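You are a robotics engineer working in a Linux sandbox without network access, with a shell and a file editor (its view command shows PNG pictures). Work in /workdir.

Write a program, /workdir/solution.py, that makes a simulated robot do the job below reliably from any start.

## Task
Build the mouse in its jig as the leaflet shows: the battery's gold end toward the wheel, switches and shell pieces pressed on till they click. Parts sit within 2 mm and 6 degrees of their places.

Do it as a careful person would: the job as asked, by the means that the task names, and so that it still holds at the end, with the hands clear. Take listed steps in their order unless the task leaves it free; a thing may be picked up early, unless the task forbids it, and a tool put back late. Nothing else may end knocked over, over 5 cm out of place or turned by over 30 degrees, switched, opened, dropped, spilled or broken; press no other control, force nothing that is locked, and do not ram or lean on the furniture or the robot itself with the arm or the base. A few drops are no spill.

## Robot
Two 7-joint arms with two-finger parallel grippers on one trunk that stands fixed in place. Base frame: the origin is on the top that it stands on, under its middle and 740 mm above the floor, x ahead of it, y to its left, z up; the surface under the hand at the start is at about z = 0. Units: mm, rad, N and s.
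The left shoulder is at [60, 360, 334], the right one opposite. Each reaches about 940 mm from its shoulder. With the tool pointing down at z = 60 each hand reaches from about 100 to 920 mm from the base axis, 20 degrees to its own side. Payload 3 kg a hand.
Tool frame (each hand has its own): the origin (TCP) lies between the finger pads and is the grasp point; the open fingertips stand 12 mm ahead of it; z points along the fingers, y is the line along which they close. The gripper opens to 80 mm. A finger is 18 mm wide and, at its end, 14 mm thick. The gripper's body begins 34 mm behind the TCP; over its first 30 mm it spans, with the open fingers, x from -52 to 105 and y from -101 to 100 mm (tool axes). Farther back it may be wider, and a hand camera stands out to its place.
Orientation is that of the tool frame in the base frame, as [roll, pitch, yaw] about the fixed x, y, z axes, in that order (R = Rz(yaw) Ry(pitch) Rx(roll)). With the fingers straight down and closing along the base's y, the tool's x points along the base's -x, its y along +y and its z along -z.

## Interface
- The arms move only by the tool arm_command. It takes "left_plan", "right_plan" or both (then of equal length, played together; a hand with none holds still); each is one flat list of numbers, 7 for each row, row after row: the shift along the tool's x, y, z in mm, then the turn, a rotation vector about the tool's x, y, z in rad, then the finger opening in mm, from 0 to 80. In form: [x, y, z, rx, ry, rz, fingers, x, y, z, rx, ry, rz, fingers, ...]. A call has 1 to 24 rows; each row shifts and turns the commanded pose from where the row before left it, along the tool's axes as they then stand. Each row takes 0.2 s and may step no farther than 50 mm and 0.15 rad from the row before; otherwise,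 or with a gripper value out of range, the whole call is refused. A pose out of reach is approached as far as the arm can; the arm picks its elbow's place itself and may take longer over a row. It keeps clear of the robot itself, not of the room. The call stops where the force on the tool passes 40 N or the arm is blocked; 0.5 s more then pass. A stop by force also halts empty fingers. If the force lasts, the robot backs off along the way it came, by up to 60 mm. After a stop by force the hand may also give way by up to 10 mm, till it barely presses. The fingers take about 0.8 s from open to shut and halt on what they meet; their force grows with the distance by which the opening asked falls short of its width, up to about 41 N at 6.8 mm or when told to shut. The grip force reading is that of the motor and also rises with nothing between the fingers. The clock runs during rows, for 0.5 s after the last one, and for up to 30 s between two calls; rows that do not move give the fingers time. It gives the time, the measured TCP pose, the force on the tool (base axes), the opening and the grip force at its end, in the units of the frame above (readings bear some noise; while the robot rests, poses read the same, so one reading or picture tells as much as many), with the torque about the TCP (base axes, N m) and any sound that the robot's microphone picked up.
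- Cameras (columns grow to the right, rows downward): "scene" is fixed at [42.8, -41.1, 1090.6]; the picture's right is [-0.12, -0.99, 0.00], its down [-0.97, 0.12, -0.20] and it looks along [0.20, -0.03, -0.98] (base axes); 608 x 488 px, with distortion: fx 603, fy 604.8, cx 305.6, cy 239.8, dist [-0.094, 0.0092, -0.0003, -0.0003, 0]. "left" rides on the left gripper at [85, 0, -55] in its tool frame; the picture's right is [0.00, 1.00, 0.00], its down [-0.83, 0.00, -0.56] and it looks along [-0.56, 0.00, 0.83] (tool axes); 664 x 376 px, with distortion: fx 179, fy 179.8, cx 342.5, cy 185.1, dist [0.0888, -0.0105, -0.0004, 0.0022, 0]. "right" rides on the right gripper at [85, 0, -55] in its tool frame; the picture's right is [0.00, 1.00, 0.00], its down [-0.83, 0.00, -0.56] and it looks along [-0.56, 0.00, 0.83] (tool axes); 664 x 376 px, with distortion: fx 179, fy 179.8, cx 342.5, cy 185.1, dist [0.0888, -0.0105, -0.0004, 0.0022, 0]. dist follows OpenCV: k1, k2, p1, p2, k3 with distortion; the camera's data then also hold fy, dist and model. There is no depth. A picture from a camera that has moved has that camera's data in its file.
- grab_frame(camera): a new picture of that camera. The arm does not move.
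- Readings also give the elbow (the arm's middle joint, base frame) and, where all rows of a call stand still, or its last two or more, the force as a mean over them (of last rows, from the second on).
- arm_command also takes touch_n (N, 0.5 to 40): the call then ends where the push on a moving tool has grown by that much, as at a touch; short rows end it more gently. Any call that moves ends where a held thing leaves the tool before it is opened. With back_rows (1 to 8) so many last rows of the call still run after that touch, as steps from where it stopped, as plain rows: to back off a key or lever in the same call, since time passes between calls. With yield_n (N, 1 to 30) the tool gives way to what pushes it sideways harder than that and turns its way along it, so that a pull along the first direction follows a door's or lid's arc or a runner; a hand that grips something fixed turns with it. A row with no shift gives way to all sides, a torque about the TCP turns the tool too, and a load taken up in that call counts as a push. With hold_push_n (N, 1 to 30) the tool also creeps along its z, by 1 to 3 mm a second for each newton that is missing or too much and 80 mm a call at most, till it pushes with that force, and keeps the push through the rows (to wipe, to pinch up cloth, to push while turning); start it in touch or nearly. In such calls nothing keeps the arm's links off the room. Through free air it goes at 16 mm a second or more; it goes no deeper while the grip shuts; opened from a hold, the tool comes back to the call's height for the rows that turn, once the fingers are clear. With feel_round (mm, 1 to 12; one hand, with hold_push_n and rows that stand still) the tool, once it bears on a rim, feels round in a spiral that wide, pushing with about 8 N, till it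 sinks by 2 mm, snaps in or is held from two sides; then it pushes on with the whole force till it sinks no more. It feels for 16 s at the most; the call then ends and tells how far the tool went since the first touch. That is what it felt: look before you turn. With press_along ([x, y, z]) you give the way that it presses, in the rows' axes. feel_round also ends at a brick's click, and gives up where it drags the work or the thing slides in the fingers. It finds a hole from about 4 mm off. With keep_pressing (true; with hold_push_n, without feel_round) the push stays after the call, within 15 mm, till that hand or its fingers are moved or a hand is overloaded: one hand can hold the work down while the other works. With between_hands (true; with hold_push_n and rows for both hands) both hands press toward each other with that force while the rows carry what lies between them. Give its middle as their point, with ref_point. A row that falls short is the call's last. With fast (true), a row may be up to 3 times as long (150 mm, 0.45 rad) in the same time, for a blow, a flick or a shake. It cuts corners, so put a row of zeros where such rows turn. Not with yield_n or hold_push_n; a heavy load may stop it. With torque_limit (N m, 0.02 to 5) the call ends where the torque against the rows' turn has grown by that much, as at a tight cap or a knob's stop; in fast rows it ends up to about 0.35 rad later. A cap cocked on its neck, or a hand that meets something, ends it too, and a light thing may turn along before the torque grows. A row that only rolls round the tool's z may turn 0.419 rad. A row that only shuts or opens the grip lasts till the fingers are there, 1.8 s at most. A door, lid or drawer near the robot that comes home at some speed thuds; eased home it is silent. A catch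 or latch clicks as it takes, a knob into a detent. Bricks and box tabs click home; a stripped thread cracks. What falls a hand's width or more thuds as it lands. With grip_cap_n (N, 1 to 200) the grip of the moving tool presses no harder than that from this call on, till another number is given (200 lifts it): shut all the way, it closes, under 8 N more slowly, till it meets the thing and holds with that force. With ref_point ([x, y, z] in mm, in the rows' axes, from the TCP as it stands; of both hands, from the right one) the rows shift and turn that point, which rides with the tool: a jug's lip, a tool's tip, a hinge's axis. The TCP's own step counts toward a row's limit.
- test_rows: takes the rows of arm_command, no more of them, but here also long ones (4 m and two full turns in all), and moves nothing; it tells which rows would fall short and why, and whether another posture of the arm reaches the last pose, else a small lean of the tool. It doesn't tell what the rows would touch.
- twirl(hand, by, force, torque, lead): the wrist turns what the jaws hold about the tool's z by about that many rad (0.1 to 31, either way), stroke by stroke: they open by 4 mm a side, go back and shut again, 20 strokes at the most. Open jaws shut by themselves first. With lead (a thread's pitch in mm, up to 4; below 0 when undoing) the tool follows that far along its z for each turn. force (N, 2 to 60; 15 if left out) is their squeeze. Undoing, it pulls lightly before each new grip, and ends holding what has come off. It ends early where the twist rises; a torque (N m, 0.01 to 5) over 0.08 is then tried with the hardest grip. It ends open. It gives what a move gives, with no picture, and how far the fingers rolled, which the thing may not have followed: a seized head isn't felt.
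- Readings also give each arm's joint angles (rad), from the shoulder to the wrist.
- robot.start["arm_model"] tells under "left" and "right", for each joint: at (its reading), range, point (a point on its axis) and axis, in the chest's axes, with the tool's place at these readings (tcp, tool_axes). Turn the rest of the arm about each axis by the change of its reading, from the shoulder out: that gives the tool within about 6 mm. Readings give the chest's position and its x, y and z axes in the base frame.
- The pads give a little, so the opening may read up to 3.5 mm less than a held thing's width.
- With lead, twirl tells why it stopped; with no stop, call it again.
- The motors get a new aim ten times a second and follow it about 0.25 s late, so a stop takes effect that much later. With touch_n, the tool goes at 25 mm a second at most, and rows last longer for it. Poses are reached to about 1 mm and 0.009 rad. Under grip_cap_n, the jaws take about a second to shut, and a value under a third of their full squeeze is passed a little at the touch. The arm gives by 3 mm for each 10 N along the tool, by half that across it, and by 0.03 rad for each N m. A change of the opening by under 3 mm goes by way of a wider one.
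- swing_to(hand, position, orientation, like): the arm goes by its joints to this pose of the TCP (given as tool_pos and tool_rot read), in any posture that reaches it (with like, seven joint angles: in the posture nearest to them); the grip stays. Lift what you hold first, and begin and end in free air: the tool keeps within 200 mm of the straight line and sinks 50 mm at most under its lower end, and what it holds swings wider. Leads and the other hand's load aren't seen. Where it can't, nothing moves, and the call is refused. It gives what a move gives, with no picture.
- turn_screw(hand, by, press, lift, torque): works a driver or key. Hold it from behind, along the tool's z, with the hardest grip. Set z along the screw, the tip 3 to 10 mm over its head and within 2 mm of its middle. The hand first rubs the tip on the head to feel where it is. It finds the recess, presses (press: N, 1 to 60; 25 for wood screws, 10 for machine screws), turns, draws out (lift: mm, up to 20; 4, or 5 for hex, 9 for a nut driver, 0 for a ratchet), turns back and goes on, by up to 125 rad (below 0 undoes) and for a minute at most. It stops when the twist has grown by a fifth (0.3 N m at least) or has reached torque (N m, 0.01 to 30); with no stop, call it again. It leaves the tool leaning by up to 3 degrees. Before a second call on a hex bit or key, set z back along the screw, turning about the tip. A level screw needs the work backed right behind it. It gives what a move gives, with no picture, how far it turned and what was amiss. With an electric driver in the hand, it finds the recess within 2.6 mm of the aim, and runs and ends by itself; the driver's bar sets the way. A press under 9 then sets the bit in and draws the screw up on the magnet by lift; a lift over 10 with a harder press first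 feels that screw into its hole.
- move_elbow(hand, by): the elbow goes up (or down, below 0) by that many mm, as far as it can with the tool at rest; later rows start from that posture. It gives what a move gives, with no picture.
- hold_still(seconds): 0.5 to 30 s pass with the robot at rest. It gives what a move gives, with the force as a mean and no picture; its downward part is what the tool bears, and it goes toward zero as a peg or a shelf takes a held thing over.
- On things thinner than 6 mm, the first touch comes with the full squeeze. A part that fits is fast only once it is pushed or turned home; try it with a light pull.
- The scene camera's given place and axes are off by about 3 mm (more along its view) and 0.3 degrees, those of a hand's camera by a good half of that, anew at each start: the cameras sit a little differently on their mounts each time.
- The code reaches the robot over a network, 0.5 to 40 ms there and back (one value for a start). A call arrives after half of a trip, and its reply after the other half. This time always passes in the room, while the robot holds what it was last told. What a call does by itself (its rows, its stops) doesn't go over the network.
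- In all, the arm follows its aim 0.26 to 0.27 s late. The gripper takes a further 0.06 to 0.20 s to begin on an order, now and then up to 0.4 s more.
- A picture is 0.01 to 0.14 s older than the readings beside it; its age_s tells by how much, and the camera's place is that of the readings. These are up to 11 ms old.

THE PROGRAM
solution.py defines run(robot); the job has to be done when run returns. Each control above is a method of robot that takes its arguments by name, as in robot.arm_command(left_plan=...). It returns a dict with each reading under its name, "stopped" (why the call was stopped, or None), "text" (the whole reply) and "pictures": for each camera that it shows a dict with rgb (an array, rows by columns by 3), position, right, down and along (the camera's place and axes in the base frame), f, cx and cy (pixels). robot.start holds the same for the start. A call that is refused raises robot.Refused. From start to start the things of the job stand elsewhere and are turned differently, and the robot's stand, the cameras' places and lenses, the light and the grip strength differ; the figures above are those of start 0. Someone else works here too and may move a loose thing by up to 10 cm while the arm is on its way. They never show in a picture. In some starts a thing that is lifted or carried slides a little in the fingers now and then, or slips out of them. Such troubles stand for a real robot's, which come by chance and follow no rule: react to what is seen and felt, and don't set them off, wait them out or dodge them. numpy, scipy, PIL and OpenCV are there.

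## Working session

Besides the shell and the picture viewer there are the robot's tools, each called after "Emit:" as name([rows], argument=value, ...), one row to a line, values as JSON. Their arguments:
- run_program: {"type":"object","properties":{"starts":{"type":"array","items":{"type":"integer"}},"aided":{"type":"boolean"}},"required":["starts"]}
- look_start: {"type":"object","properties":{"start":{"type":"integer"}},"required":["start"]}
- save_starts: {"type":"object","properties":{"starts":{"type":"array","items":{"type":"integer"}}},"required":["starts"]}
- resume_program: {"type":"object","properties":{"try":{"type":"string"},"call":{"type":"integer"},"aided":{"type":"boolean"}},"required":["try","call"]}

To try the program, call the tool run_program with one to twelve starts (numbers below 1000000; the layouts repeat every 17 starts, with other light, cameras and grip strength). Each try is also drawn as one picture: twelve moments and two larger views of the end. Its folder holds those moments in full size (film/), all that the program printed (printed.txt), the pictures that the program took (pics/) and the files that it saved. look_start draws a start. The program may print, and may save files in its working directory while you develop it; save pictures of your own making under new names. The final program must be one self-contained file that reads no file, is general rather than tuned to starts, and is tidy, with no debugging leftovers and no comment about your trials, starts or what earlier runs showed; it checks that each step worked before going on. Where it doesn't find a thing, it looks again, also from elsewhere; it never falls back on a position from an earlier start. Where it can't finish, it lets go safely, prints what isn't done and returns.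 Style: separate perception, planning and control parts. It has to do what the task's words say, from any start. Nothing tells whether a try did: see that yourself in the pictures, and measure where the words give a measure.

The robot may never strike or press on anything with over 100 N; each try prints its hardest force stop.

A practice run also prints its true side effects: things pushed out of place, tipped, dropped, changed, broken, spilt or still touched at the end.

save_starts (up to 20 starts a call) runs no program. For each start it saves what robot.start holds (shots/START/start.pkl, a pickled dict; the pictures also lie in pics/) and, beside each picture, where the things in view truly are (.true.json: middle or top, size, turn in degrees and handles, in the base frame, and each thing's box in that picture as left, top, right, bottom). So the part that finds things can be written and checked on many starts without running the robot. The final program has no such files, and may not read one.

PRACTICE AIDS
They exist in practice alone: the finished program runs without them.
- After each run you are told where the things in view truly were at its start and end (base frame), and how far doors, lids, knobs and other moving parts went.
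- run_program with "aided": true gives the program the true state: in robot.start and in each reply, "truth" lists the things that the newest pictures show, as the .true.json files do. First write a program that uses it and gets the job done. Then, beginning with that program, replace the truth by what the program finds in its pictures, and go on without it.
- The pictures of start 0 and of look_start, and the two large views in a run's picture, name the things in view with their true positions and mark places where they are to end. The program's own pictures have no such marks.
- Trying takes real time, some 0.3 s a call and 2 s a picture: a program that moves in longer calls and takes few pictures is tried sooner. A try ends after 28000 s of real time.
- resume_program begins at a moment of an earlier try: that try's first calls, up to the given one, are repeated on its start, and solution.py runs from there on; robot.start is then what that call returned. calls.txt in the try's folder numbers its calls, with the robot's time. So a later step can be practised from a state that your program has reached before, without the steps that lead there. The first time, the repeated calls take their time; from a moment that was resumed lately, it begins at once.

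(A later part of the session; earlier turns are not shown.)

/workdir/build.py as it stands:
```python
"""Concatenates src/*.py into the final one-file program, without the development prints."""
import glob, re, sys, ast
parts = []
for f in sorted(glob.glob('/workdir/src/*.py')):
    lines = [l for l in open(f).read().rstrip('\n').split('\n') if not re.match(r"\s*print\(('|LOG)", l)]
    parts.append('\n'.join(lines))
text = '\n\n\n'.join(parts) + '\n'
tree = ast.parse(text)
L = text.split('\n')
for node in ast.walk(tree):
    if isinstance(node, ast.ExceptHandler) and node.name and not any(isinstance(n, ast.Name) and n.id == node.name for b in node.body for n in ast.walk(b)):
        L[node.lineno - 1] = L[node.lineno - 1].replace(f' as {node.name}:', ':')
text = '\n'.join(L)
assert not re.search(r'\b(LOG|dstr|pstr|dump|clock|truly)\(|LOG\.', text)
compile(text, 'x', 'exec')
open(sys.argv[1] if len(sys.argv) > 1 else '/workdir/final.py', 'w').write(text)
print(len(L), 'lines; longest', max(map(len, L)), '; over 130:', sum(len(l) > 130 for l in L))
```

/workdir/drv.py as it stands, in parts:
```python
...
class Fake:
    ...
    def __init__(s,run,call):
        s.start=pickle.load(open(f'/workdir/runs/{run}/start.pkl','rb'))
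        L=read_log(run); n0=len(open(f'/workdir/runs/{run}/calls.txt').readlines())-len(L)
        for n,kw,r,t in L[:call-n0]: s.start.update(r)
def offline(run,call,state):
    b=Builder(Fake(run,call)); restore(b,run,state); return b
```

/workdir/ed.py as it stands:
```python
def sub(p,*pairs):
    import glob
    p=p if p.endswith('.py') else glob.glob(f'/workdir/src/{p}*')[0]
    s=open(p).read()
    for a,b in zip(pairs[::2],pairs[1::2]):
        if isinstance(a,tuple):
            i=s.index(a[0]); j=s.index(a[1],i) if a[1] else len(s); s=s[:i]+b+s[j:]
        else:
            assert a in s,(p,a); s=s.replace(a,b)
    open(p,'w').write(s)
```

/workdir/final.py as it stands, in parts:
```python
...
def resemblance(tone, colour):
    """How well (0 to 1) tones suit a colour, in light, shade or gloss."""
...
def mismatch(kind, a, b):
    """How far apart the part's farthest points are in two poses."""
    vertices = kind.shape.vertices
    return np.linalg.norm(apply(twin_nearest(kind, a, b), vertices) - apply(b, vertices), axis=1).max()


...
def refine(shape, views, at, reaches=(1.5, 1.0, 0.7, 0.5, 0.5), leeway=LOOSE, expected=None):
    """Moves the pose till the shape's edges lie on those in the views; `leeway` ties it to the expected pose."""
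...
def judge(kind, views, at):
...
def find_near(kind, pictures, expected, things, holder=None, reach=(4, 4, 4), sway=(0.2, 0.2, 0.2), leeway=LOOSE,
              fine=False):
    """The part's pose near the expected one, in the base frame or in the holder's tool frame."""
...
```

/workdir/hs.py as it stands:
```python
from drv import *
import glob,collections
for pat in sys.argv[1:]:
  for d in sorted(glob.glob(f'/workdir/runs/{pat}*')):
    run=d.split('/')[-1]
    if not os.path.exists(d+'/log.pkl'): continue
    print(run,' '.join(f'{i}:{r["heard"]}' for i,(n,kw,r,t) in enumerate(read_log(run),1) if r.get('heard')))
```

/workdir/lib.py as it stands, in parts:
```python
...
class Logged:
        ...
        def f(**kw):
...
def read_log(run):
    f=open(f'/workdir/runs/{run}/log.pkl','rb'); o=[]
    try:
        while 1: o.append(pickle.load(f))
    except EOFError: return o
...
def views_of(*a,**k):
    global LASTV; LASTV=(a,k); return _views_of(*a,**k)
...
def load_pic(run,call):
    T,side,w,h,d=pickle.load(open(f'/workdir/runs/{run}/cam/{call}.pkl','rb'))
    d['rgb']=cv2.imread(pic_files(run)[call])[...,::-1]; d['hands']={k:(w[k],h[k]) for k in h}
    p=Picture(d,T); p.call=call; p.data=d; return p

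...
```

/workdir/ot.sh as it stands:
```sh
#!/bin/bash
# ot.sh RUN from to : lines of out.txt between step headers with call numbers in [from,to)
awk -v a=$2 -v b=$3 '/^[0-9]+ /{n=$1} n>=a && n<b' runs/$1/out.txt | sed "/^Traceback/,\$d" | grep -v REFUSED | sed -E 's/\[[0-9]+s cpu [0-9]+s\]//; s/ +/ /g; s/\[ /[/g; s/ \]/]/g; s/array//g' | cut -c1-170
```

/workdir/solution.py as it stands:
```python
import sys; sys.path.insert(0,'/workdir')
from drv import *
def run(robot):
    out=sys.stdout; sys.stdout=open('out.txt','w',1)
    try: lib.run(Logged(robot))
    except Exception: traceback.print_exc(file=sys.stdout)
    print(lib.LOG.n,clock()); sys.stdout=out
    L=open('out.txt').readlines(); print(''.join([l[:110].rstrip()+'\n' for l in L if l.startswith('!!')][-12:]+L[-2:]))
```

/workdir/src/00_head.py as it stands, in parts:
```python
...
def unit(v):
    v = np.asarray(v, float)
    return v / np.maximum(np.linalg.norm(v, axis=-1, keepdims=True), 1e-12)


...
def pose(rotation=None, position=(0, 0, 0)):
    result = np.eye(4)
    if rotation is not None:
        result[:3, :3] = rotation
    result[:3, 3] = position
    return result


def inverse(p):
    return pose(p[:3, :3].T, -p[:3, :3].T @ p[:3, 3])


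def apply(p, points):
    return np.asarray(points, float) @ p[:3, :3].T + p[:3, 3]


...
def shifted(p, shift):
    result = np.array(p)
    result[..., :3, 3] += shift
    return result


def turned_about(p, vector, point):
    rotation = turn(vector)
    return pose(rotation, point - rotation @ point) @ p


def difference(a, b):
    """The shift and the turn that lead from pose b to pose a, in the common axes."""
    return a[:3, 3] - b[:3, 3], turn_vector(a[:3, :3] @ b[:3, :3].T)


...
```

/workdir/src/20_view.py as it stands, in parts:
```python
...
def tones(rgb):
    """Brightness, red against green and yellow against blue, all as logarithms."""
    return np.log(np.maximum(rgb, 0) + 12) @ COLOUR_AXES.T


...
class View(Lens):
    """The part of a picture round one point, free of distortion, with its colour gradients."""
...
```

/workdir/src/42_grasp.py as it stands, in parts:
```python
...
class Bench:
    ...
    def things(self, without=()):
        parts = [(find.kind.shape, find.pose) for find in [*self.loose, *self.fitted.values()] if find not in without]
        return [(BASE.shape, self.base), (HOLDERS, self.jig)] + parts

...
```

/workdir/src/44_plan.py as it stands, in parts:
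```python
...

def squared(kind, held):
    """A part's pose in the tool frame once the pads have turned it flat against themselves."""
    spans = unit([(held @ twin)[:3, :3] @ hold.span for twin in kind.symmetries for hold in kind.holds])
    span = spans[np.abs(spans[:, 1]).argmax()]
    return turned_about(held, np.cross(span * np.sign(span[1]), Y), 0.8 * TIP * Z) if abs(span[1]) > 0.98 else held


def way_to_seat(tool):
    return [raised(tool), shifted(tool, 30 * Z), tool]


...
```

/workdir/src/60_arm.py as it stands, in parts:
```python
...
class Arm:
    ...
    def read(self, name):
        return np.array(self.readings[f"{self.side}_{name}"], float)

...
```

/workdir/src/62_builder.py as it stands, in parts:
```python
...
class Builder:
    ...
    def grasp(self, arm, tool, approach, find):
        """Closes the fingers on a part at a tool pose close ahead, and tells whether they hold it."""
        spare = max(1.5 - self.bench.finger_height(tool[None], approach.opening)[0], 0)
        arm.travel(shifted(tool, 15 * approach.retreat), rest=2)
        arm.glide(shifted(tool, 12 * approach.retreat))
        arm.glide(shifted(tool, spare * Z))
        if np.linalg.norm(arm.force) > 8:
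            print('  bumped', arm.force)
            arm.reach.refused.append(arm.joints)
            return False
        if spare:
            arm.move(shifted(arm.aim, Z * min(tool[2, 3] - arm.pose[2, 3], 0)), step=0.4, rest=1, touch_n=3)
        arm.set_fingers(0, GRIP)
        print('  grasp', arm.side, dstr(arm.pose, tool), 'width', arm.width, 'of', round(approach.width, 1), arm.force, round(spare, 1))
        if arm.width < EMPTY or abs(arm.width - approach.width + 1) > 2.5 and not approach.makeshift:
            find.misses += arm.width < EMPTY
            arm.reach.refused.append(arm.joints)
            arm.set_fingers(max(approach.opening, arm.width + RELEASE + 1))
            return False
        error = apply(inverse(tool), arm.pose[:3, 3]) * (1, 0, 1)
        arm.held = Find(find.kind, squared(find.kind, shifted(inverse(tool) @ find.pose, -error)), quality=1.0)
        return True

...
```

```bash
cd /workdir; python hs.py 035; grep -nE "^[0-9]+ " runs/035_start91/out.txt | cut -c1-40 | tr '\n' ';'; ./ot.sh 035_start91 330 860 | grep -vE "again|still" | cut -c1-130 | head -90
```

```text
035_start100 209:snap 237:snap 397:snap 470:snap 579:snap 654:snap 690:snap
035_start75 300:snap 322:snap 502:snap 563:snap 636:snap 719:snap 755:snap
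035_start76 203:snap 226:snap 465:snap 526:snap 602:snap 675:snap 721:snap
035_start77 191:snap 213:snap 370:snap 433:snap 580:snap 654:snap 688:snap
035_start91 198:snap 220:snap 354:snap 470:snap 876:snap 947:snap 981:snap
035_start96 187:snap 231:snap 447:snap 511:snap 585:snap 660:snap 703:snap
17:137 lens  [228s cpu 54s];25:160 circuit board  [251s cpu 57s];33:181 switch  [278s cpu 61s];41:206 switch  [307s cpu 65s];49:227 wheel  [328s cpu 68s];59:255 battery  [354s cpu 73s];69:278 weight  [377s cpu 78s];81:306 weight  [413s cpu 88s];93:327 speed key  [441s cpu 95s];104:362 nose strip  [493s cpu 100s];129:477 left button  [648s cpu 134s];169:710 left button  [1008s cpu 166s];203:882 right button  [1230s cpu 188s];221:953 palm cover  [1317s cpu 199s];230:990 [1374s cpu 204s];362 nose strip 
 grasp left [0.28 -0.12 -0.06] [0.2 -0.1 0.2] width 58.1 of 59.5 [-0.3 0. -0.5] 0
 laid 373 [410. 5. 19.] [-0.16 0.45 -1.53] [0. 0. 0.] [-0.94 -0.13 -0.31]
 examined 380 [410. 5. 19.] 759 2 False ('right button', ([410.1, 6. , 20.2]), 1.06)
 examined 393 [182. -235. 4.] 22 2 False ('nose strip', ([179.7, -239.7, 3.2]), 1.19)
 grasp left [0.19 0.27 -0.07] [0.1 0.1 -0.1] width 23.2 of 25.0 [-0.6 0. 0.7] 1.2
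 laid 406 [441. -75. 15.] [0.71 -0.14 -1.36] [-0.1 0.2 -0.1] [0.01 -0.96 -0.28]
 examined 414 [441. -75. 15.] 146 2 False ('nose strip', ([440.9, -75.3, 15.7]), 0.91)
 grasp right [0.12 0.02 0.39] [0.1 -0.2 -0.2] width 8.5 of 9.4 [0.7 -0.1 -0.3] 1.2
 held 3 [-0.14 0.34 -0.03] [0.7 0.8 0.8] 28 0.94 8.5
 held 2 [-0.16 -0.01 0.14] [0.3 -1.1 -0.2] 29 1.0 8.5
 grasp left [-0.49 0.21 -0.58] [-0.1 0.1 -0.] width 8.4 of 9.4 [-0.7 0.7 -0.1] 0
 held 3 [0.4 -0.18 -0.18] [-0.4 -1.3 -0.3] 26 0.95 8.4
 hover 467 left [0.32 55.46 30.63] [-126.7 -126. -1.]
 held 1 [0.09 0.08 0.1] [-0.1 0.3 0.1] 7 0.29 8.4
 poke [0.16 0.68 0.28] 4 0 8.4
 base 477 [0.55 0.61 -0.05] [0. -0. 0.6] 1.5 placed [0.34 0.39 0.03] [3.5 -0.2 1.4] 0.91 true [-0.4 0.5 0.1] yaw -88.0 tilt 0
477 left button 
 grasp left [0.43 0.21 0.22] [-0.1 -0. 0.1] width 9.1 of 10.0 [0.1 0.1 0.7] 0
 held 3 [-1.99 1.58 -3.1] [4.8 1.9 -1.4] -13 -0.14 9.1
 laid 503 [440. -75. 22.] [-0.1 -0.02 0.83] [-0. 0.1 -0.] [0.93 -0.14 -0.33]
 examined 510 [440. -75. 22.] 1303 2 False ('left button', ([441.7, -73.1, 20.2]), 1.04)
 grasp left [0.36 -0.23 0.49] [-0. -0. -0.] width 9.0 of 10.0 [-0.6 0.5 1.1] 0
 held 3 [0.53 -1.52 0.73] [3. -2.3 -0.2] 2 0.02 8.9
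 laid 536 [440. -76. 18.] [0.15 -0.3 -2.9] [-0. 0.1 -0.] [0.95 -0.18 -0.26]
 examined 543 [440. -76. 18.] 1182 2 False ('left button', ([438.6, -74.8, 20.]), 0.81)
 grasp left [-0.09 -0.11 0.19] [0. -0.2 0.] width 9.3 of 10.0 [-0.6 0.3 0.5] 0
 held 3 [-1.19 0.33 -3.32] [6.7 -2.5 -2.6] -6 -0.06 9.1
 laid 569 [440. -75. 20.] [-0.23 0.12 -0.81] [0. 0.1 0.2] [0.96 -0.11 -0.26]
 examined 576 [440. -75. 20.] 1321 2 False ('left button', ([439.5, -74.1, 20.4]), 1.01)
 grasp left [0.46 0.54 0.17] [-0. -0.1 -0.1] width 9.0 of 10.0 [0.3 -0.5 -0.2] 0
 held 3 [-1.15 0.53 -2.44] [8.1 0.6 -2.6] 4 0.04 9.0
 laid 603 [440. -75. 21.] [-0.05 0.38 -0.71] [-0.2 -0.1 -0.] [0.95 -0.09 -0.31]
 examined 610 [440. -75. 21.] 1295 2 False ('left button', ([440.7, -73.7, 20.4]), 1.0)
 grasp left [0.78 -0.18 -0.4] [-0. -0.3 -0.1] width 9.1 of 10.0 [-0.1 0.1 -0.1] 0
 held 3 [-1.17 0.56 -1.47] [6.7 -1.8 -2.3] 7 0.07 9.1
 laid 636 [440. -76. 20.] [0.5 -0.32 -0.97] [-0. 0.1 0.3] [0.96 -0.11 -0.26]
 examined 643 [440. -76. 20.] 1306 2 False ('left button', ([440.5, -74.1, 20.4]), 0.99)
 grasp left [0.59 0.61 -0.26] [-0. -0.3 -0.1] width 8.9 of 10.0 [-1.1 0.4 0.] 0
 held 3 [-0.3 0.25 -0.68] [5.3 -1.3 -0.4] -2 -0.02 8.8
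 laid 669 [440. -75. 19.] [0. -0.14 -1.46] [-0.1 0.3 0.2] [0.95 -0.14 -0.27]
 examined 676 [440. -75. 19.] 1165 2 False ('left button', ([439.4, -74. , 19.9]), 0.82)
 grasp left [0.25 0.13 0.38] [0. -0.2 -0.1] width 8.9 of 10.0 [-0.5 0. -0.4] 0
 held 3 [-0.61 0.02 -1.97] [6.6 -1.9 -1.8] 9 0.09 8.8
 laid 702 [440. -75. 21.] [0.16 0.16 -0.47] [0. -0.1 0.2] [0.96 -0.11 -0.27]
 examined 709 [440. -75. 21.] 1301 2 False ('left button', ([440.3, -73.6, 20.1]), 1.02)
!! 709 no grasp was found with which it can be seated 
710 left button 
 grasp left [0.26 0.41 0.09] [0. -0. -0.1] width 8.8 of 10.0 [1. -0.4 0.4] 0
 held 3 [-0. -1.34 0.48] [4.1 -3.1 -1.] -16 -0.16 8.8
 laid 738 [440. -75. 18.] [-0.02 0.22 -2.98] [-0. 0.1 0.1] [0.96 -0.16 -0.24]
 examined 745 [440. -75. 18.] 1158 2 False ('left button', ([438.3, -74.8, 20.]), 0.81)
 grasp left [0.13 -0.05 -0.12] [0.1 0. -0.3] width 8.9 of 10.0 [-0.6 1. 0.9] 0
 held 3 [0.11 -1.74 -0.12] [1. -8.5 0.] -22 -0.2 8.9
 laid 771 [440. -75. 18.] [0.36 0.59 -3.8] [-0. 0.1 0.] [0.96 -0.22 -0.16]
 examined 778 [440. -75. 18.] 1167 2 False ('left button', ([437.7, -74.2, 20.3]), 0.88)
 grasp left [0.35 -0.06 0.13] [0.2 0.1 0.1] width 9.1 of 10.0 [-0.1 -0.3 0.4] 0
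 held 3 [0.08 -1.67 0.92] [2.1 -4.7 -0.4] -5 -0.05 9.1
 laid 804 [440. -75. 18.] [0.16 0.31 -3.2] [-0.1 0. -0.] [0.95 -0.2 -0.22]
 examined 811 [440. -75. 18.] 1184 2 False ('left button', ([438.4, -75.1, 20.3]), 0.78)
 grasp left [-0.24 -0.14 -0.41] [0.1 0.1 -0.1] width 9.0 of 10.0 [0.8 -0.6 0.1] 0
 held 3 [-2.02 0.4 -1.9] [7.1 -0.8 -2.8] 20 0.2 9.0
 held 2 [-0.15 -0.1 -0.36] [2.5 -0.3 -0.3] 77 0.65 9.0
 grasp right [-0.02 -0.35 -0.01] [-0.1 0. 0.] width 54.0 of 56.0 [0.3 0.3 0.2] 0
 held 3 [0.05 -0.12 0.29] [0.5 1. 0.5] 134 0.84 54.0
 hover 862 right [-21.4 32.44 23.23] [176.5 -34.1 -1.6]
 held 1 [0.07 0.07 0.16] [0.1 0.2 -0.3] 22 0.14 54.0
 poke [-0.57 0. 6.55] 4 0 54.0
 base 872 [0.16 0.54 -0.03] [0. -0. 0.8] 1.72 placed [0.46 1.88 2.78] [1.3 0.3 -0.6] 0.69 true [-0.8 0.8 -1.6] yaw -89.0 tilt 3
 press left button 876 [-0.05 0.63 1.02] [-0.2 0.1 -0.2] {'snaps': 5, 'pops': 0} [-26.87 25.09 45.7] [0. -0. -1.]
 base 882 [0. 0.61 -0.03] [0. -0. 0.8] 1.74 placed [0.27 0.91 2.6] [6.7 1. -0.8] 0.7 true [-0.9 0.4 -2.4] yaw -89.0 tilt 0
```

```bash
cd /workdir && ls runs/035_start91/fit | awk -F_ '$1>485 && $1<640' | tr '\n' ' '; python - <<'E'
import cv2,glob,numpy as np
F=[f for f in sorted(glob.glob('runs/035_start91/fit/*')) if 485<int(f.split('/')[-1][:4])<640]
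I=[cv2.imread(f) for f in F]; I=[i for i in I if i.shape[1]==900]
cv2.imwrite('v/a.jpg',np.vstack(I[:3]))
E
```

```text
0499_184.jpg 0510_185.jpg 0510_186.jpg 0513_187.jpg 0532_188.jpg 0543_189.jpg 0543_190.jpg 0546_191.jpg 0565_192.jpg 0576_193.jpg 0576_194.jpg 0579_195.jpg 0599_196.jpg 0610_197.jpg 0610_198.jpg 0613_199.jpg 0632_200.jpg 
```

View /workdir/v/a.jpg

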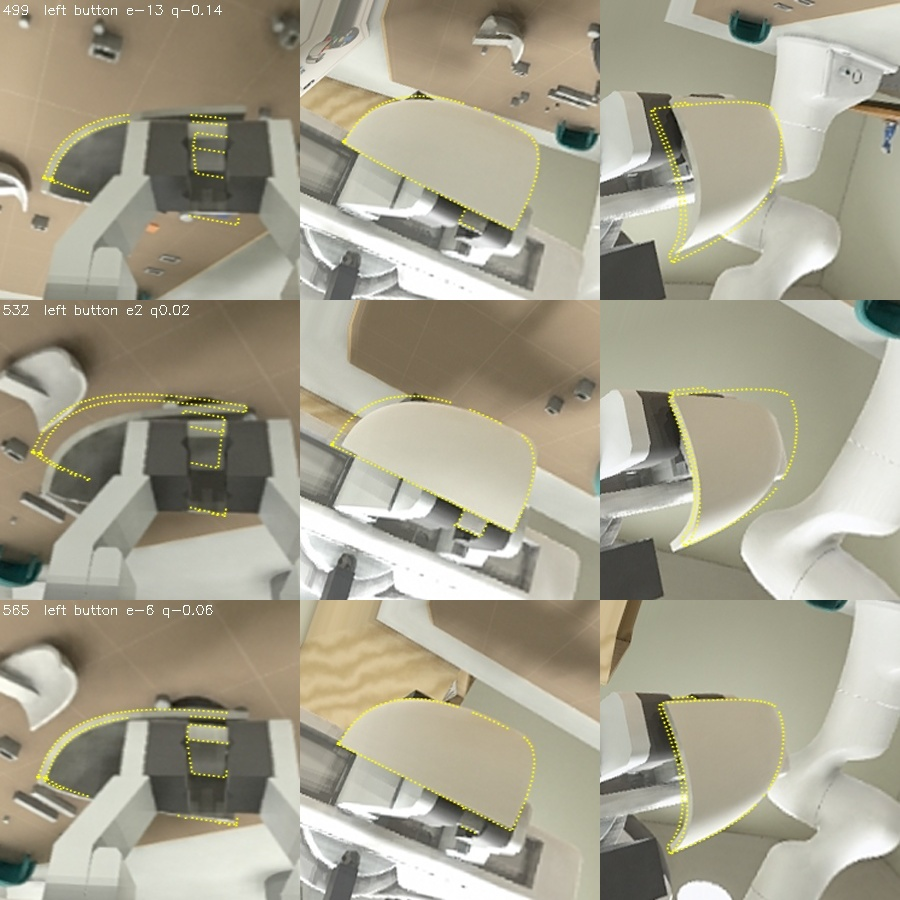

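```bash
cd /workdir && sed -n 1,60p src/20_view.py; sed -n '/def resemblance(self/,$p' src/20_view.py; grep -n "def button_kind" -A8 src/15_parts.py; sed -n '/^class Kind/,/^def /p' src/15_parts.py; grep -n "DARK" src/10_mesh.py src/15_parts.py src/00_head.py | head -3
```

```text
# =============================================================================
# PERCEPTION: cameras, drawing shapes, and fitting them to pictures
# =============================================================================

def stated_pose(data):
    axes = np.column_stack([data["right"], data["down"], data["along"]])
    return pose(Rotation.from_matrix(axes).as_matrix(), data["position"])


COLOUR_AXES = np.float32([(0.33, 0.34, 0.33), (1, -1, 0), (0.5, 0.5, -1)])
BOARD_TINT = np.float32([0.165, 0.265])
TABLE_SHINE = 0.5
# Each colour's tint, and the least and most brightness that it has beside the work board's.
PALETTE = {DARK: (0, -0.035, -9, 0.15), GREY: (0.01, 0.01, -1, 1), STEEL: (0.02, 0, -1, 9),
           GREEN: (-0.52, 0.07, -9, 0.6), RED: (0.8, 0.45, -9, 9), ORANGE: (0.5, 0.85, -9, 9),
           TEAL: (-0.65, -0.36, -9, 9), BLUE: (-0.34, -0.67, -9, 9), GOLD: (0.225, 0.85, -9, 9),
           CREAM: (0.015, 0.015, -0.6, 9), CLEAR: (-0.07, -0.1, -0.35, 9), BROWN: (*BOARD_TINT, -0.6, 0.6)}


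def tones(rgb):
    """Brightness, red against green and yellow against blue, all as logarithms."""
    return np.log(np.maximum(rgb, 0) + 12) @ COLOUR_AXES.T


def ramp(values, zero, one):
    return np.clip((values - zero) / (one - zero), 0, 1)


def resemblance(tone, colour):
    """How well (0 to 1) tones suit a colour, in light, shade or gloss."""
    tint, (darkest, brightest) = np.float32(PALETTE[colour][:2]), PALETTE[colour][2:]
    depth = np.linalg.norm(tint)
    share = np.clip(tone[..., 1:] @ tint / depth ** 2, 0.5 if depth > 0.3 else 1, 1.6)
    spread = 0.05 + 0.13 * share * depth
    hue = ramp(np.linalg.norm(tone[..., 1:] - share[..., None] * tint, axis=-1), 2.5 * spread, spread)
    return (hue * ramp(tone[..., 0], darkest - 0.3, darkest) * ramp(tone[..., 0], brightest + 0.3, brightest)).astype(np.float32)


class Picture:
    """A camera's picture with the camera's pose (x right, y down, z along its view)."""

    def __init__(self, data, at):
        self.pose = at
        self.rgb = np.asarray(data["rgb"], np.float32)
        self.focal = np.array([data["f"], data.get("fy", data["f"])])
        self.middle = np.array([data["cx"], data["cy"]])
        self.distortion = data.get("dist", np.zeros(5))
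        self.hands = data.get("hands", {})
        self.open = np.ones(self.rgb.shape[:2], np.float32)

    def cast(self):
        """The brightness of the work board and the tint of the grey table in this picture."""
        tone = tones(cv2.resize(self.rgb, None, fx=0.2, fy=0.2, interpolation=cv2.INTER_AREA)).reshape(-1, 3)
        tints = lattice(0.02, 0.25, 0.35, 0)[:, :2] + (0, 0.07)
        grey, brown = (cKDTree(tone[:, 1:]).query_ball_point(tints + tint, 0.045, return_length=True) for tint in (0, BOARD_TINT))
        guesses = np.r_[tone - (0, *BOARD_TINT), tone - (TABLE_SHINE, 0, 0)]
        trust, cast = np.repeat([1, 0.05], len(tone)), np.r_[4.7, tints[(grey * (brown + 20)).argmax()]]
        for spread in (0.06, 0.05, 0.04, 0.03):
            weights = trust * np.exp(-np.square((guesses - cast) / (0.6, spread, spread)).sum(1)) + 1e-9
139:def button_kind(name, side):
140-    holds = [Hold((side * 18.8, 14.5, 10), 10 * Y), Hold((side * 19.4, 14.5, 7.5), 10 * Y), Hold((side * 19.5, 14.5, 3.5), 10 * Y),
141-             Hold((side * 16, 22, 22.5), (side * 21.9, 0, -28.9), 2.5),
142-             Hold((side * 16, 30.5, 13), (side * -21, 51, 0), 0, 0.8), Hold((side * 17, 30.5, 13), (side * -13, 53, 0), 0.2, 0.8)]
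143-    return Kind(name, 0.62, button_shape(side), holds, rests=[unit((side * -0.94, -0.14, -0.305))])
144-
145-
146-BASE = Kind("base", 0.3, base_shape(), [])
147-LENS = Kind("lens", 0.45, Shape([block(0, 0, 18, 12, 0, 3.8, CLEAR), block(0, 0, 12, 4.8, 3.8, 15, CLEAR)]),
class Kind:
    """A kind of part. Its clarity is the share of its edges that usually shows in a picture."""
    name: str
    clarity: float
    shape: Shape
    holds: list
    symmetries: list = field(default_factory=lambda: [np.eye(4)])
    round_about: np.ndarray = None
    mirrors: float = 0.1
    rests: list = field(default_factory=list)

    def colours(self):
        """The colours that make up a good share of the surface."""
        areas = np.bincount(self.shape.colours, self.shape.areas)
        return np.flatnonzero(areas > (0.35 if self.round_about is not None else 0.99) * areas.max())


def button_kind(name, side):
src/15_parts.py:6:DARK, GREY, STEEL, GREEN, RED, ORANGE, TEAL, BLUE, GOLD, CREAM, CLEAR, BROWN = range(12)
src/15_parts.py:61:    solids = [prism(inner, 0, FLOOR, DARK), tube(outer, inner, 0, RIM, DARK),
src/15_parts.py:62:              socket(0, 10.8, 19.5, 13.4, 0.9, FLOOR, 4.5, DARK), socket(0, -24.1, 15.6, 51.4, 1.1, FLOOR, 11.5, DARK),
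```

```bash
cd /workdir && sed -n '/^class View/,$p' src/20_view.py; cat qs.py; cat > t18.py <<'E'
from drv import *
import glob
run='035_start91'
A=sorted(int(f.split('/')[-1][:-4]) for f in glob.glob(f'runs/{run}/cam/*'))
for a in [a for a in A if 484<a<570]:
    p=load_pic(run,a); v=View(p,apply(p.hands['left'][1],18*Z),12,np.eye(4)); t=tones(v.rgb).reshape(-1,3)
    print(a,p.data['side'],p.cast,np.median(t,0)-p.cast)
E
python t18.py
```

```text
class View(Lens):
    """The part of a picture round one point, free of distortion, with its colour gradients."""

    def __init__(self, picture, target, radius, frame=np.eye(4), finest=5.0):
        camera = inverse(frame) @ picture.pose
        depth = max(apply(inverse(camera), target)[2], 20)
        self.sharpness = picture.focal[0] / depth
        super().__init__(camera[:3, 3], target, radius, np.clip(1.5 * self.sharpness, 2.0, finest), camera[:3, 0])
        steps = (np.arange(self.size) - self.middle) / self.scale
        grid = np.dstack([*np.meshgrid(steps, steps), np.full((self.size, self.size), self.focal / self.scale)])
        self.rgb, seen = picture.sample(apply(frame @ self.pose, grid))
        self.seen = cv2.erode(seen.astype(np.float32), np.ones((5, 5)))
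        grain = self.scale / self.sharpness
        channels = cv2.GaussianBlur(self.rgb @ COLOUR_AXES.T, (0, 0), 0.5 * grain)
        light = cv2.GaussianBlur(channels[..., 0], (0, 0), 5 * grain) + 25
        gain = (self.seen * grain / light)[..., None]
        self.gradient = [cv2.Scharr(channels, -1, *order, scale=1 / 32) * gain for order in ((1, 0), (0, 1))]
        self.inset = 1.2 * grain
        self.tone = tones(cv2.GaussianBlur(self.rgb, (0, 0), 0.5 * grain)) - picture.cast
        self.resemblance = functools.cache(functools.partial(resemblance, self.tone))

    def blind(self):
        """Where the middle of the view is hidden or outside the picture."""
        return (self.seen < 0.5) | ((self.cover >> 16).reshape(self.seen.shape) > 1e9 * self.scale / self.focal)

    def likeness(self, kind):
        return np.maximum(np.max([self.resemblance(c) for c in np.unique(kind.shape.colours)], 0), kind.mirrors)

    def edge_strength(self, outline, offsets):
        """How strong an edge (0 to 1) runs parallel to the outline at these offsets (mm) across it."""
        across = outline.across[:, None].astype(np.float32)
        pixels = outline.pixels[:, None] + across * (offsets[:, None] * self.scale)
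        return edge_measures(*(lookup(g, pixels) for g in self.gradient), across[..., :1], across[..., 1:])

    def match(self, outline, reach):
        """For each outline point: how far off (mm) the likeliest edge within reach lies, and its weight."""
        reach = max(reach, 1.3 / self.sharpness)
        count = int(np.ceil(reach * self.scale * 1.5))
        offsets = np.linspace(-reach, reach, 2 * count + 1)
        strength, parallel = self.edge_strength(outline, offsets)
        before, middle, after = strength[:, :-2], strength[:, 1:-1], strength[:, 2:]
        merit = (middle >= before) * (middle > after) * middle ** 2 * parallel[:, 1:-1]
        best = np.arange(len(merit)), (merit * np.exp(-1.2 * (offsets[1:-1] / reach) ** 2)).argmax(1)
        nudge = (after[best] - before[best]) / np.maximum(2 * (2 * middle[best] - before[best] - after[best]), 1e-6)
        weights = merit[best] * outline.lengths * np.where(outline.crease, 0.5, 1)
        return offsets[1:-1][best[1]] + np.clip(nudge, -0.5, 0.5) * reach / count, weights
import sys,glob,re,numpy as np,collections
D=collections.defaultdict(lambda:collections.defaultdict(list))
for pat in sys.argv[1:]:
  for d in sorted(glob.glob(f'runs/{pat}_*')):
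    cur=''
    for l in open(d+'/out.txt'):
        if l.startswith('Traceback'): break
        m=re.match(r'\d+ ([a-z ]+?)  ',l); cur=m[1] if m else cur
        if m:=re.search(r"examined .*\('([a-z ]+)', array.*\), ([\d.]+)\)",l): D[m[1]]['exam'].append(float(m[2]))
        if m:=re.search(r"again ([-\d.]+)",l): D[cur]['again'].append(float(m[1]))
        if m:=re.search(r"held (\d) .* ([-\d.]+) [-\d.]+$",l): D[cur]['held'+('1' if m[1]=='1' else 'n')].append(float(m[2]))
        if m:=re.search(r"placed .*\] ([-\d.]+) (true|$)",l): D[cur]['placed'].append(float(m[1]))
        if m:=re.search(r"still ([a-z]+) ([-\d.]+)",l): D[m[1]]['still'].append(float(m[2]))
for k,v in D.items(): print(f'{k:13}',*[f'{n}:'+'/'.join(f'{x:.2f}' for x in np.percentile(v[n],(0,15,50))) for n in('exam','again','held1','heldn','placed','still') if v[n]])
486 left [ 4.76 -0.01  0.08] [-0.26  0.04  0.11]
491 right [ 5.04 -0.03  0.04] [0.07 0.04 0.11]
498 right [ 4.97 -0.02  0.04] [0.03 0.07 0.15]
507 left [ 4.89 -0.02  0.06] [-0.13  0.17  0.27]
510 left [ 4.64 -0.01  0.07] [0.32 0.15 0.24]
513 left [ 4.89 -0.02  0.07] [-0.22  0.07  0.12]
519 left [ 4.77 -0.01  0.07] [-0.46  0.03  0.08]
524 right [ 4.99 -0.02  0.05] [0.22 0.04 0.06]
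531 right [ 5.03 -0.03  0.04] [-0.04  0.08  0.15]
540 left [ 4.86 -0.02  0.07] [-0.92  0.04  0.07]
543 left [ 4.77 -0.01  0.08] [ 0.78  0.01 -0.05]
546 left [ 4.97 -0.02  0.07] [-0.21  0.09  0.14]
552 left [ 4.94 -0.02  0.07] [-0.5   0.04  0.08]
557 right [ 5.01 -0.02  0.04] [0.01 0.08 0.17]
564 right [ 5.01 -0.03  0.04] [-0.01  0.09  0.17]
```

```bash
cd /workdir && cat > e.py <<'E'
from ed import sub
sub('20',"def __init__(self, picture, target, radius, frame=np.eye(4), finest=5.0):","def __init__(self, picture, target, radius, frame=np.eye(4), glow=0.0):",
"2.0, finest)","2.0, 5.0)",
'''    """The part of a picture round one point, free of distortion, with its colour gradients."""
''','''    """The part of a picture round one point, free of distortion, with its colour gradients.

    `glow` is how much of the work board's tint things may take on from the light that it throws back.
    """
''',
"""        self.resemblance = functools.cache(functools.partial(resemblance, self.tone))
""","""        self.resemblance = functools.cache(lambda colour: np.max(
            [resemblance(self.tone - np.float32([0, *share * BOARD_TINT]), colour) for share in {0, glow / 2, glow}], 0))
""")
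sub('24',"view = View(picture, centre, radius, frame)","view = View(picture, centre, radius, frame, GLOW if holder else 0)","CHANCE = 0.08\n","CHANCE = 0.08\nGLOW = 0.5\n")
E
python e.py; grep -n "View(" src/*.py; cat > t18.py <<'E'
from drv import *
import glob,re
from multiprocessing import Pool
def job(d):
    run=d[5:]; L=read_log(run); A=sorted(int(f.split('/')[-1][:-4]) for f in glob.glob(f'runs/{run}/cam/*')); o=''
    for n,name in re.findall(r'^(\d+) (left button|right button|nose strip)',open(d+'/out.txt').read(),re.M):
        n=int(n); G=[i for i in range(n,len(L)) if 'grip_cap_n' in L[i][1]]
        if not G: continue
        g=G[0]; side='left' if 'left_plan' in L[g][1] else 'right'; b=offline(run,g+1,n); arm=b.arms[side=='right']
        F=[f for f in b.bench.loose if f.kind.name==name and np.linalg.norm(f.centre-arm.pose[:3,3])<35]
        P=[load_pic(run,a) for a in [a for a in A if a>g][:3]]
        if not F or len(P)<3 or P[2].data['side']==side: continue
        e=squared(F[0].kind,inverse(arm.pose)@F[0].pose); R=[]
        for lib.GLOW in (0,.5): R.append(find_near(F[0].kind,P,e,b.bench.things(F),side,(4,2,4),(.1,.4,.1),(2, 0.5, 2, 0.01, 0.1, 0.01)))
        o+=f' {name[:2]} {R[0].quality:.2f}>{R[1].quality:.2f} d{mismatch(F[0].kind,R[0].pose,R[1].pose):.1f} e{mismatch(F[0].kind,e,R[1].pose):.1f} |'
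    print(run,o,flush=True)
Pool(2).map(job,sorted(glob.glob('runs/03[235]_*')),1)
E
timeout 570 python t18.py
```

```text
src/20_view.py:192:class View(Lens):
src/24_fit.py:170:        view = View(picture, centre, radius, frame, GLOW if holder else 0)
src/26_survey.py:60:    view = View(picture, place, 13)
032_start59  no 0.89>1.19 d0.0 e0.6 | le 0.00>0.00 d0.0 e0.0 |
032_start58  no 0.90>1.22 d0.0 e0.6 | le 0.58>0.79 d2.1 e3.0 | ri 0.46>0.71 d0.0 e3.7 |
032_start61 
032_start63  no 0.90>1.18 d0.1 e0.9 | le 0.31>0.80 d0.0 e3.2 | le 0.00>0.00 d0.0 e0.0 |
032_start60  no 0.77>1.31 d0.0 e1.6 | no 0.77>1.31 d0.0 e1.6 | le -0.09>0.07 d0.0 e1.3 | ri 0.00>0.00 d0.0 e0.0 | ri 0.19>0.85 d2.7 e4.6 |
032_start64  no 0.94>1.24 d0.0 e0.6 | le 0.47>0.75 d1.1 e2.2 |
032_start66 
032_start65  le 0.25>0.79 d0.0 e2.7 | ri 0.69>0.84 d2.7 e3.7 |
033_start66  no 0.75>1.13 d0.0 e2.1 | le 0.24>0.54 d3.3 e2.9 | ri 0.26>0.53 d1.9 e3.6 |
033_start67  no 0.87>1.27 d0.0 e1.0 | le 0.46>0.72 d0.0 e5.1 | ri 0.58>0.91 d0.0 e1.4 |
033_start68  no 1.00>1.32 d0.0 e0.6 | le 0.39>0.77 d0.0 e4.8 |
033_start70 
033_start69  no 0.92>1.20 d0.0 e0.9 | le -0.19>0.52 d3.1 e6.4 |
033_start71  no 0.94>1.26 d0.0 e1.1 | le 0.59>0.79 d0.0 e3.2 | ri 0.40>0.83 d0.0 e2.6 |
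033_start73  no 0.89>1.28 d0.1 e0.5 | no 0.89>1.28 d0.1 e0.5 | ri 0.17>0.71 d0.0 e6.5 |
033_start72  no 0.99>1.32 d0.0 e0.5 | le 0.43>0.64 d0.0 e6.9 | ri 0.69>0.79 d0.0 e1.9 |
033_start74 
033_start79  no 0.78>1.25 d0.0 e0.7 | le 0.17>0.49 d3.1 e3.5 |
035_start100  no 0.88>1.24 d0.1 e1.0 | no 0.88>1.24 d0.1 e1.0 | le -0.19>0.67 d0.0 e5.8 | ri 0.37>0.88 d0.1 e2.9 |
035_start75  no 0.60>1.17 d0.0 e1.4 | le 0.32>0.43 d4.0 e5.8 | ri 0.32>0.58 d0.9 e3.8 |
035_start76  no 0.87>1.31 d0.0 e1.3 | le 0.35>0.56 d1.7 e8.3 | ri 0.17>0.65 d0.1 e5.8 |
035_start77  no 0.90>1.33 d0.0 e0.5 | le 0.20>0.90 d0.0 e3.6 | ri 0.56>1.00 d0.0 e0.9 |
035_start91  le -0.13>0.43 d2.7 e4.3 | le -0.15>0.40 d3.8 e0.9 | ri 0.34>0.87 d0.0 e5.0 |
035_start96  no 0.78>1.31 d0.0 e1.6 | le 0.17>0.95 d1.2 e6.7 | ri 0.30>0.75 d0.0 e3.9 |
```

```bash
cd /workdir && python - <<'E'
s=open('t18.py').read()
s=s.replace("left button|right button|nose strip","left button|right button").replace("03[235]","03[35]")
i=s.index("        for lib.GLOW"); j=s.index("    print(run")
s=s[:i]+'''        K=F[0].kind; TH=b.bench.things(F)
        R=[find_near(K,P,e,TH,side,(4,2,4),(.1,.4,.1),(2, 0.5, 2, 0.01, 0.1, 0.01))]
        R+=[find_near(K,P,e,TH,side,(5,3,5),(.2,.4,.2),(2, 1, 2, 0.1, 0.1, 0.1))]
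        V=views_of(P,apply(e,K.shape.centre),1.15*K.shape.radius+4,side,TH)
        R+=[judge(K,V,refine(K.shape,V,R[0].pose,(4,3,2.5,2,1.5,1,1,.7,.5,.5),(2, 0.5, 2, 0.01, 0.1, 0.01),e))]
        R+=[judge(K,V,refine(K.shape,V,e,(4,3,2.5,2,1.5,1,1,.7,.5,.5),(2, 0.5, 2, 0.01, 0.1, 0.01),e))]
        B=max(R,key=lambda f:f.evidence)
        o+=f' {name[:2]} '+' '.join(f'{r.quality:.2f}/{mismatch(K,r.pose,B.pose):.0f}' for r in R)+f' {np.degrees(difference(B.pose,e)[1]).round()} |'
'''+s[j:]
open('t19.py','w').write(s)
E
timeout 570 python t19.py
```

```text
033_start66  le 0.54/4 0.75/0 0.72/1 0.72/1 [ 8. -1. -3.] | ri 0.53/5 0.76/0 0.75/1 0.74/1 [ 9. -1.  5.] |
033_start67  le 0.72/1 0.74/0 0.74/0 0.74/0 [-7. -0. -2.] | ri 0.91/0 0.91/0 0.91/0 0.91/0 [ 0. -3.  1.] |
033_start68  le 0.77/2 0.84/0 0.85/1 0.85/1 [-8.  1. -4.] |
033_start70 
033_start69  le 0.52/4 0.86/0 0.73/1 0.84/1 [12. -1. -3.] |
033_start71  le 0.79/0 0.80/3 0.78/2 0.78/2 [-6. -2.  0.] | ri 0.83/0 0.84/0 0.83/0 0.83/0 [-4.  1.  0.] |
033_start72  le 0.64/1 0.65/0 0.64/1 0.56/3 [-9.  4. -3.] | ri 0.79/0 0.79/0 0.79/0 0.79/0 [-0.  2. -0.] |
033_start74 
033_start73  ri 0.71/1 0.74/1 0.74/0 0.72/0 [ 9. -1.  3.] |
033_start79  le 0.49/5 0.78/0 0.77/1 0.67/2 [10.  2. -4.] |
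035_start100  le 0.67/1 0.80/0 0.80/0 0.80/0 [ 8. -1. -4.] | ri 0.88/0 0.85/0 0.87/0 0.87/0 [ 2. -0. -1.] |
035_start75  le 0.43/4 0.59/0 0.57/1 0.57/1 [-11.   2.  -2.] | ri 0.58/6 0.96/1 0.95/0 0.61/5 [-12.  -1.   4.] |
035_start76  le 0.56/2 0.66/0 0.66/1 0.66/1 [-10.  -3.  -1.] | ri 0.65/0 0.64/0 0.65/0 0.65/0 [7. 1. 2.] |
035_start77  le 0.90/0 0.90/0 0.90/0 0.90/0 [-4. -1.  1.] | ri 1.00/0 1.00/0 1.00/0 1.00/0 [ 1.  1. -1.] |
035_start91  le 0.43/6 0.84/0 0.49/5 0.54/4 [13.  1. -4.] | le 0.40/10 0.77/0 0.40/10 0.40/10 [12. -1. -4.] | ri 0.87/0 0.87/0 0.85/0 0.85/0 [-7. -1.  2.] |
035_start96  le 0.95/0 0.83/2 0.95/0 0.95/0 [ 8. -1. -3.] | ri 0.75/4 0.98/0 0.98/0 0.81/3 [-9. -0.  3.] |
```

```bash
cd /workdir && cat > e.py <<'E'
from ed import sub
sub('44',("def squared(","def way_to_seat"),'''def squared(kind, held, width):
    """A part's pose in the tool frame once the pads have turned it flat against themselves."""
    spans = np.array([(held @ twin)[:3, :3] @ hold.span for twin in kind.symmetries for hold in kind.holds])
    span = unit(spans[np.linalg.norm(np.abs(spans) - width * Y, axis=1).argmin()])
    return turned_about(held, np.cross(span * np.sign(span[1]), Y), 0.8 * TIP * Z) if abs(span[1]) > 0.98 else held


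''')
sub('62',"shifted(inverse(tool) @ find.pose, -error))","shifted(inverse(tool) @ find.pose, -error), approach.width)")
sub('t19.py',"inverse(arm.pose)@F[0].pose)","inverse(arm.pose)@F[0].pose,arm.width+1)",("        R+=[judge(K,V,refine(K.shape,V,e","        B=max"),"        R+=[find_near(K,P,e,TH,side,(4,2,4),(.2,.4,.1),(2, 0.5, 2, 0.01, 0.1, 0.01))]\n")
E
python e.py; timeout 570 python t19.py
```

```text
033_start66  le 0.69/2 0.71/2 0.76/0 0.69/2 [-4. -1.  1.] | ri 0.77/0 0.77/0 0.77/0 0.77/0 [-3. -0. -2.] |
033_start67  le 0.76/0 0.77/0 0.73/1 0.76/0 [4. 1. 1.] | ri 0.91/0 0.91/0 0.91/0 0.91/0 [ 0. -3.  1.] |
033_start68  le 0.85/0 0.85/0 0.85/0 0.85/0 [ 4. -0. -0.] |
033_start70 
033_start69  le 0.86/0 0.86/0 0.86/0 0.86/0 [-1. -1.  1.] |
033_start71  le 0.79/0 0.80/3 0.78/2 0.79/0 [-6. -2.  0.] | ri 0.83/0 0.84/0 0.83/0 0.83/0 [-4.  1.  0.] |
033_start72  le 0.66/0 0.66/0 0.66/0 0.66/0 [4. 5. 1.] | ri 0.79/0 0.79/0 0.79/0 0.79/0 [-0.  2. -0.] |
033_start74 
033_start73  ri 0.73/0 0.74/0 0.73/0 0.73/0 [-3. -1. -0.] |
033_start79  le 0.84/0 0.80/1 0.85/0 0.84/0 [-1.  2.  0.] |
035_start100  le 0.81/0 0.81/0 0.81/0 0.81/0 [-4. -2. -0.] | ri 0.88/0 0.85/0 0.87/0 0.88/0 [ 2. -0. -1.] |
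035_start75  le 0.64/0 0.64/0 0.58/1 0.64/0 [0. 3. 0.] | ri 0.97/0 0.97/0 0.97/0 0.97/0 [-1. -2. -0.] |
035_start76  le 0.65/0 0.65/0 0.65/0 0.65/0 [ 3. -5.  1.] | ri 0.65/0 0.64/0 0.65/0 0.65/0 [-6.  1. -1.] |
035_start77  le 0.90/0 0.90/0 0.90/0 0.90/0 [-4. -1.  1.] | ri 1.00/0 1.00/0 1.00/0 1.00/0 [ 1.  1. -1.] |
035_start96  le 0.95/0 0.90/1 0.94/0 0.95/0 [-4. -2.  1.] | ri 0.98/0 0.98/0 0.98/0 0.98/0 [ 4. -1. -1.] |
035_start91  le 0.83/1 0.85/0 0.84/0 0.83/1 [-0. -0.  0.] | le 0.89/0 0.88/0 0.88/0 0.89/0 [ 1. -0. -0.] | ri 0.88/0 0.88/0 0.88/0 0.88/0 [ 6. -1. -2.] |
```

```bash
cd /workdir && cat > e.py <<'E'
from ed import sub
sub('62',"arm.held.quality > 0.12","arm.held.quality > 0.2")
sub('61',"for attempt in range(4):","for _ in range(4):")
E
python e.py; python build.py solution.py; python -m pyflakes solution.py 2>&1 | head; cat src/00_head.py
```

```text
2761 lines; longest 160 ; over 130: 21
python3.13: No module named pyflakes
"""Builds the wireless mouse in its jig with a two-armed robot."""

import contextlib
import functools
import itertools
from dataclasses import astuple, dataclass, field, replace

import cv2
import numpy as np
from scipy import ndimage
from scipy.optimize import least_squares
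from scipy.spatial import ConvexHull, cKDTree
from scipy.spatial.transform import Rotation


# =============================================================================
# GEOMETRY (millimetres and radians; a pose is a 4 x 4 matrix)
# =============================================================================

X, Y, Z = np.eye(3)
DOWN = np.diag([-1.0, 1.0, -1.0])


def unit(v):
    v = np.asarray(v, float)
    return v / np.maximum(np.linalg.norm(v, axis=-1, keepdims=True), 1e-12)


def turn(vector):
    return Rotation.from_rotvec(vector).as_matrix()


def turn_vector(matrix):
    return Rotation.from_matrix(matrix).as_rotvec()


def pose(rotation=None, position=(0, 0, 0)):
    result = np.eye(4)
    if rotation is not None:
        result[:3, :3] = rotation
    result[:3, 3] = position
    return result


def inverse(p):
    return pose(p[:3, :3].T, -p[:3, :3].T @ p[:3, 3])


def apply(p, points):
    return np.asarray(points, float) @ p[:3, :3].T + p[:3, 3]


def apply_each(poses, points):
    return points @ poses[:, :3, :3].transpose(0, 2, 1) + poses[:, None, :3, 3]


def shifted(p, shift):
    result = np.array(p)
    result[..., :3, 3] += shift
    return result


def turned_about(p, vector, point):
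    rotation = turn(vector)
    return pose(rotation, point - rotation @ point) @ p


def difference(a, b):
    """The shift and the turn that lead from pose b to pose a, in the common axes."""
    return a[:3, 3] - b[:3, 3], turn_vector(a[:3, :3] @ b[:3, :3].T)


def halfway(a, b):
    shift, twist = difference(a, b)
    return pose(turn(twist / 2) @ b[:3, :3], b[:3, 3] + shift / 2)


def separation(a, b):
    return tuple(float(np.linalg.norm(d)) for d in difference(a, b))


def tool_axes(along, closing):
    along = unit(along)
    closing = unit(closing - along * np.dot(closing, along))
    return np.column_stack([np.cross(closing, along), closing, along])


def box_distance(points, low, high):
    """Signed distance to a box whose edges follow the axes."""
    d = np.maximum(np.asarray(low) - points, points - np.asarray(high))
    return np.linalg.norm(np.maximum(d, 0), axis=-1) + np.minimum(d.max(axis=-1), 0)


def segment_distance(points, a, b):
    a, b = np.asarray(a, float), np.asarray(b, float)
    share = np.clip((points - a) @ (b - a) / np.dot(b - a, b - a), 0, 1)
    return np.linalg.norm(points - a - share[..., None] * (b - a), axis=-1)
```

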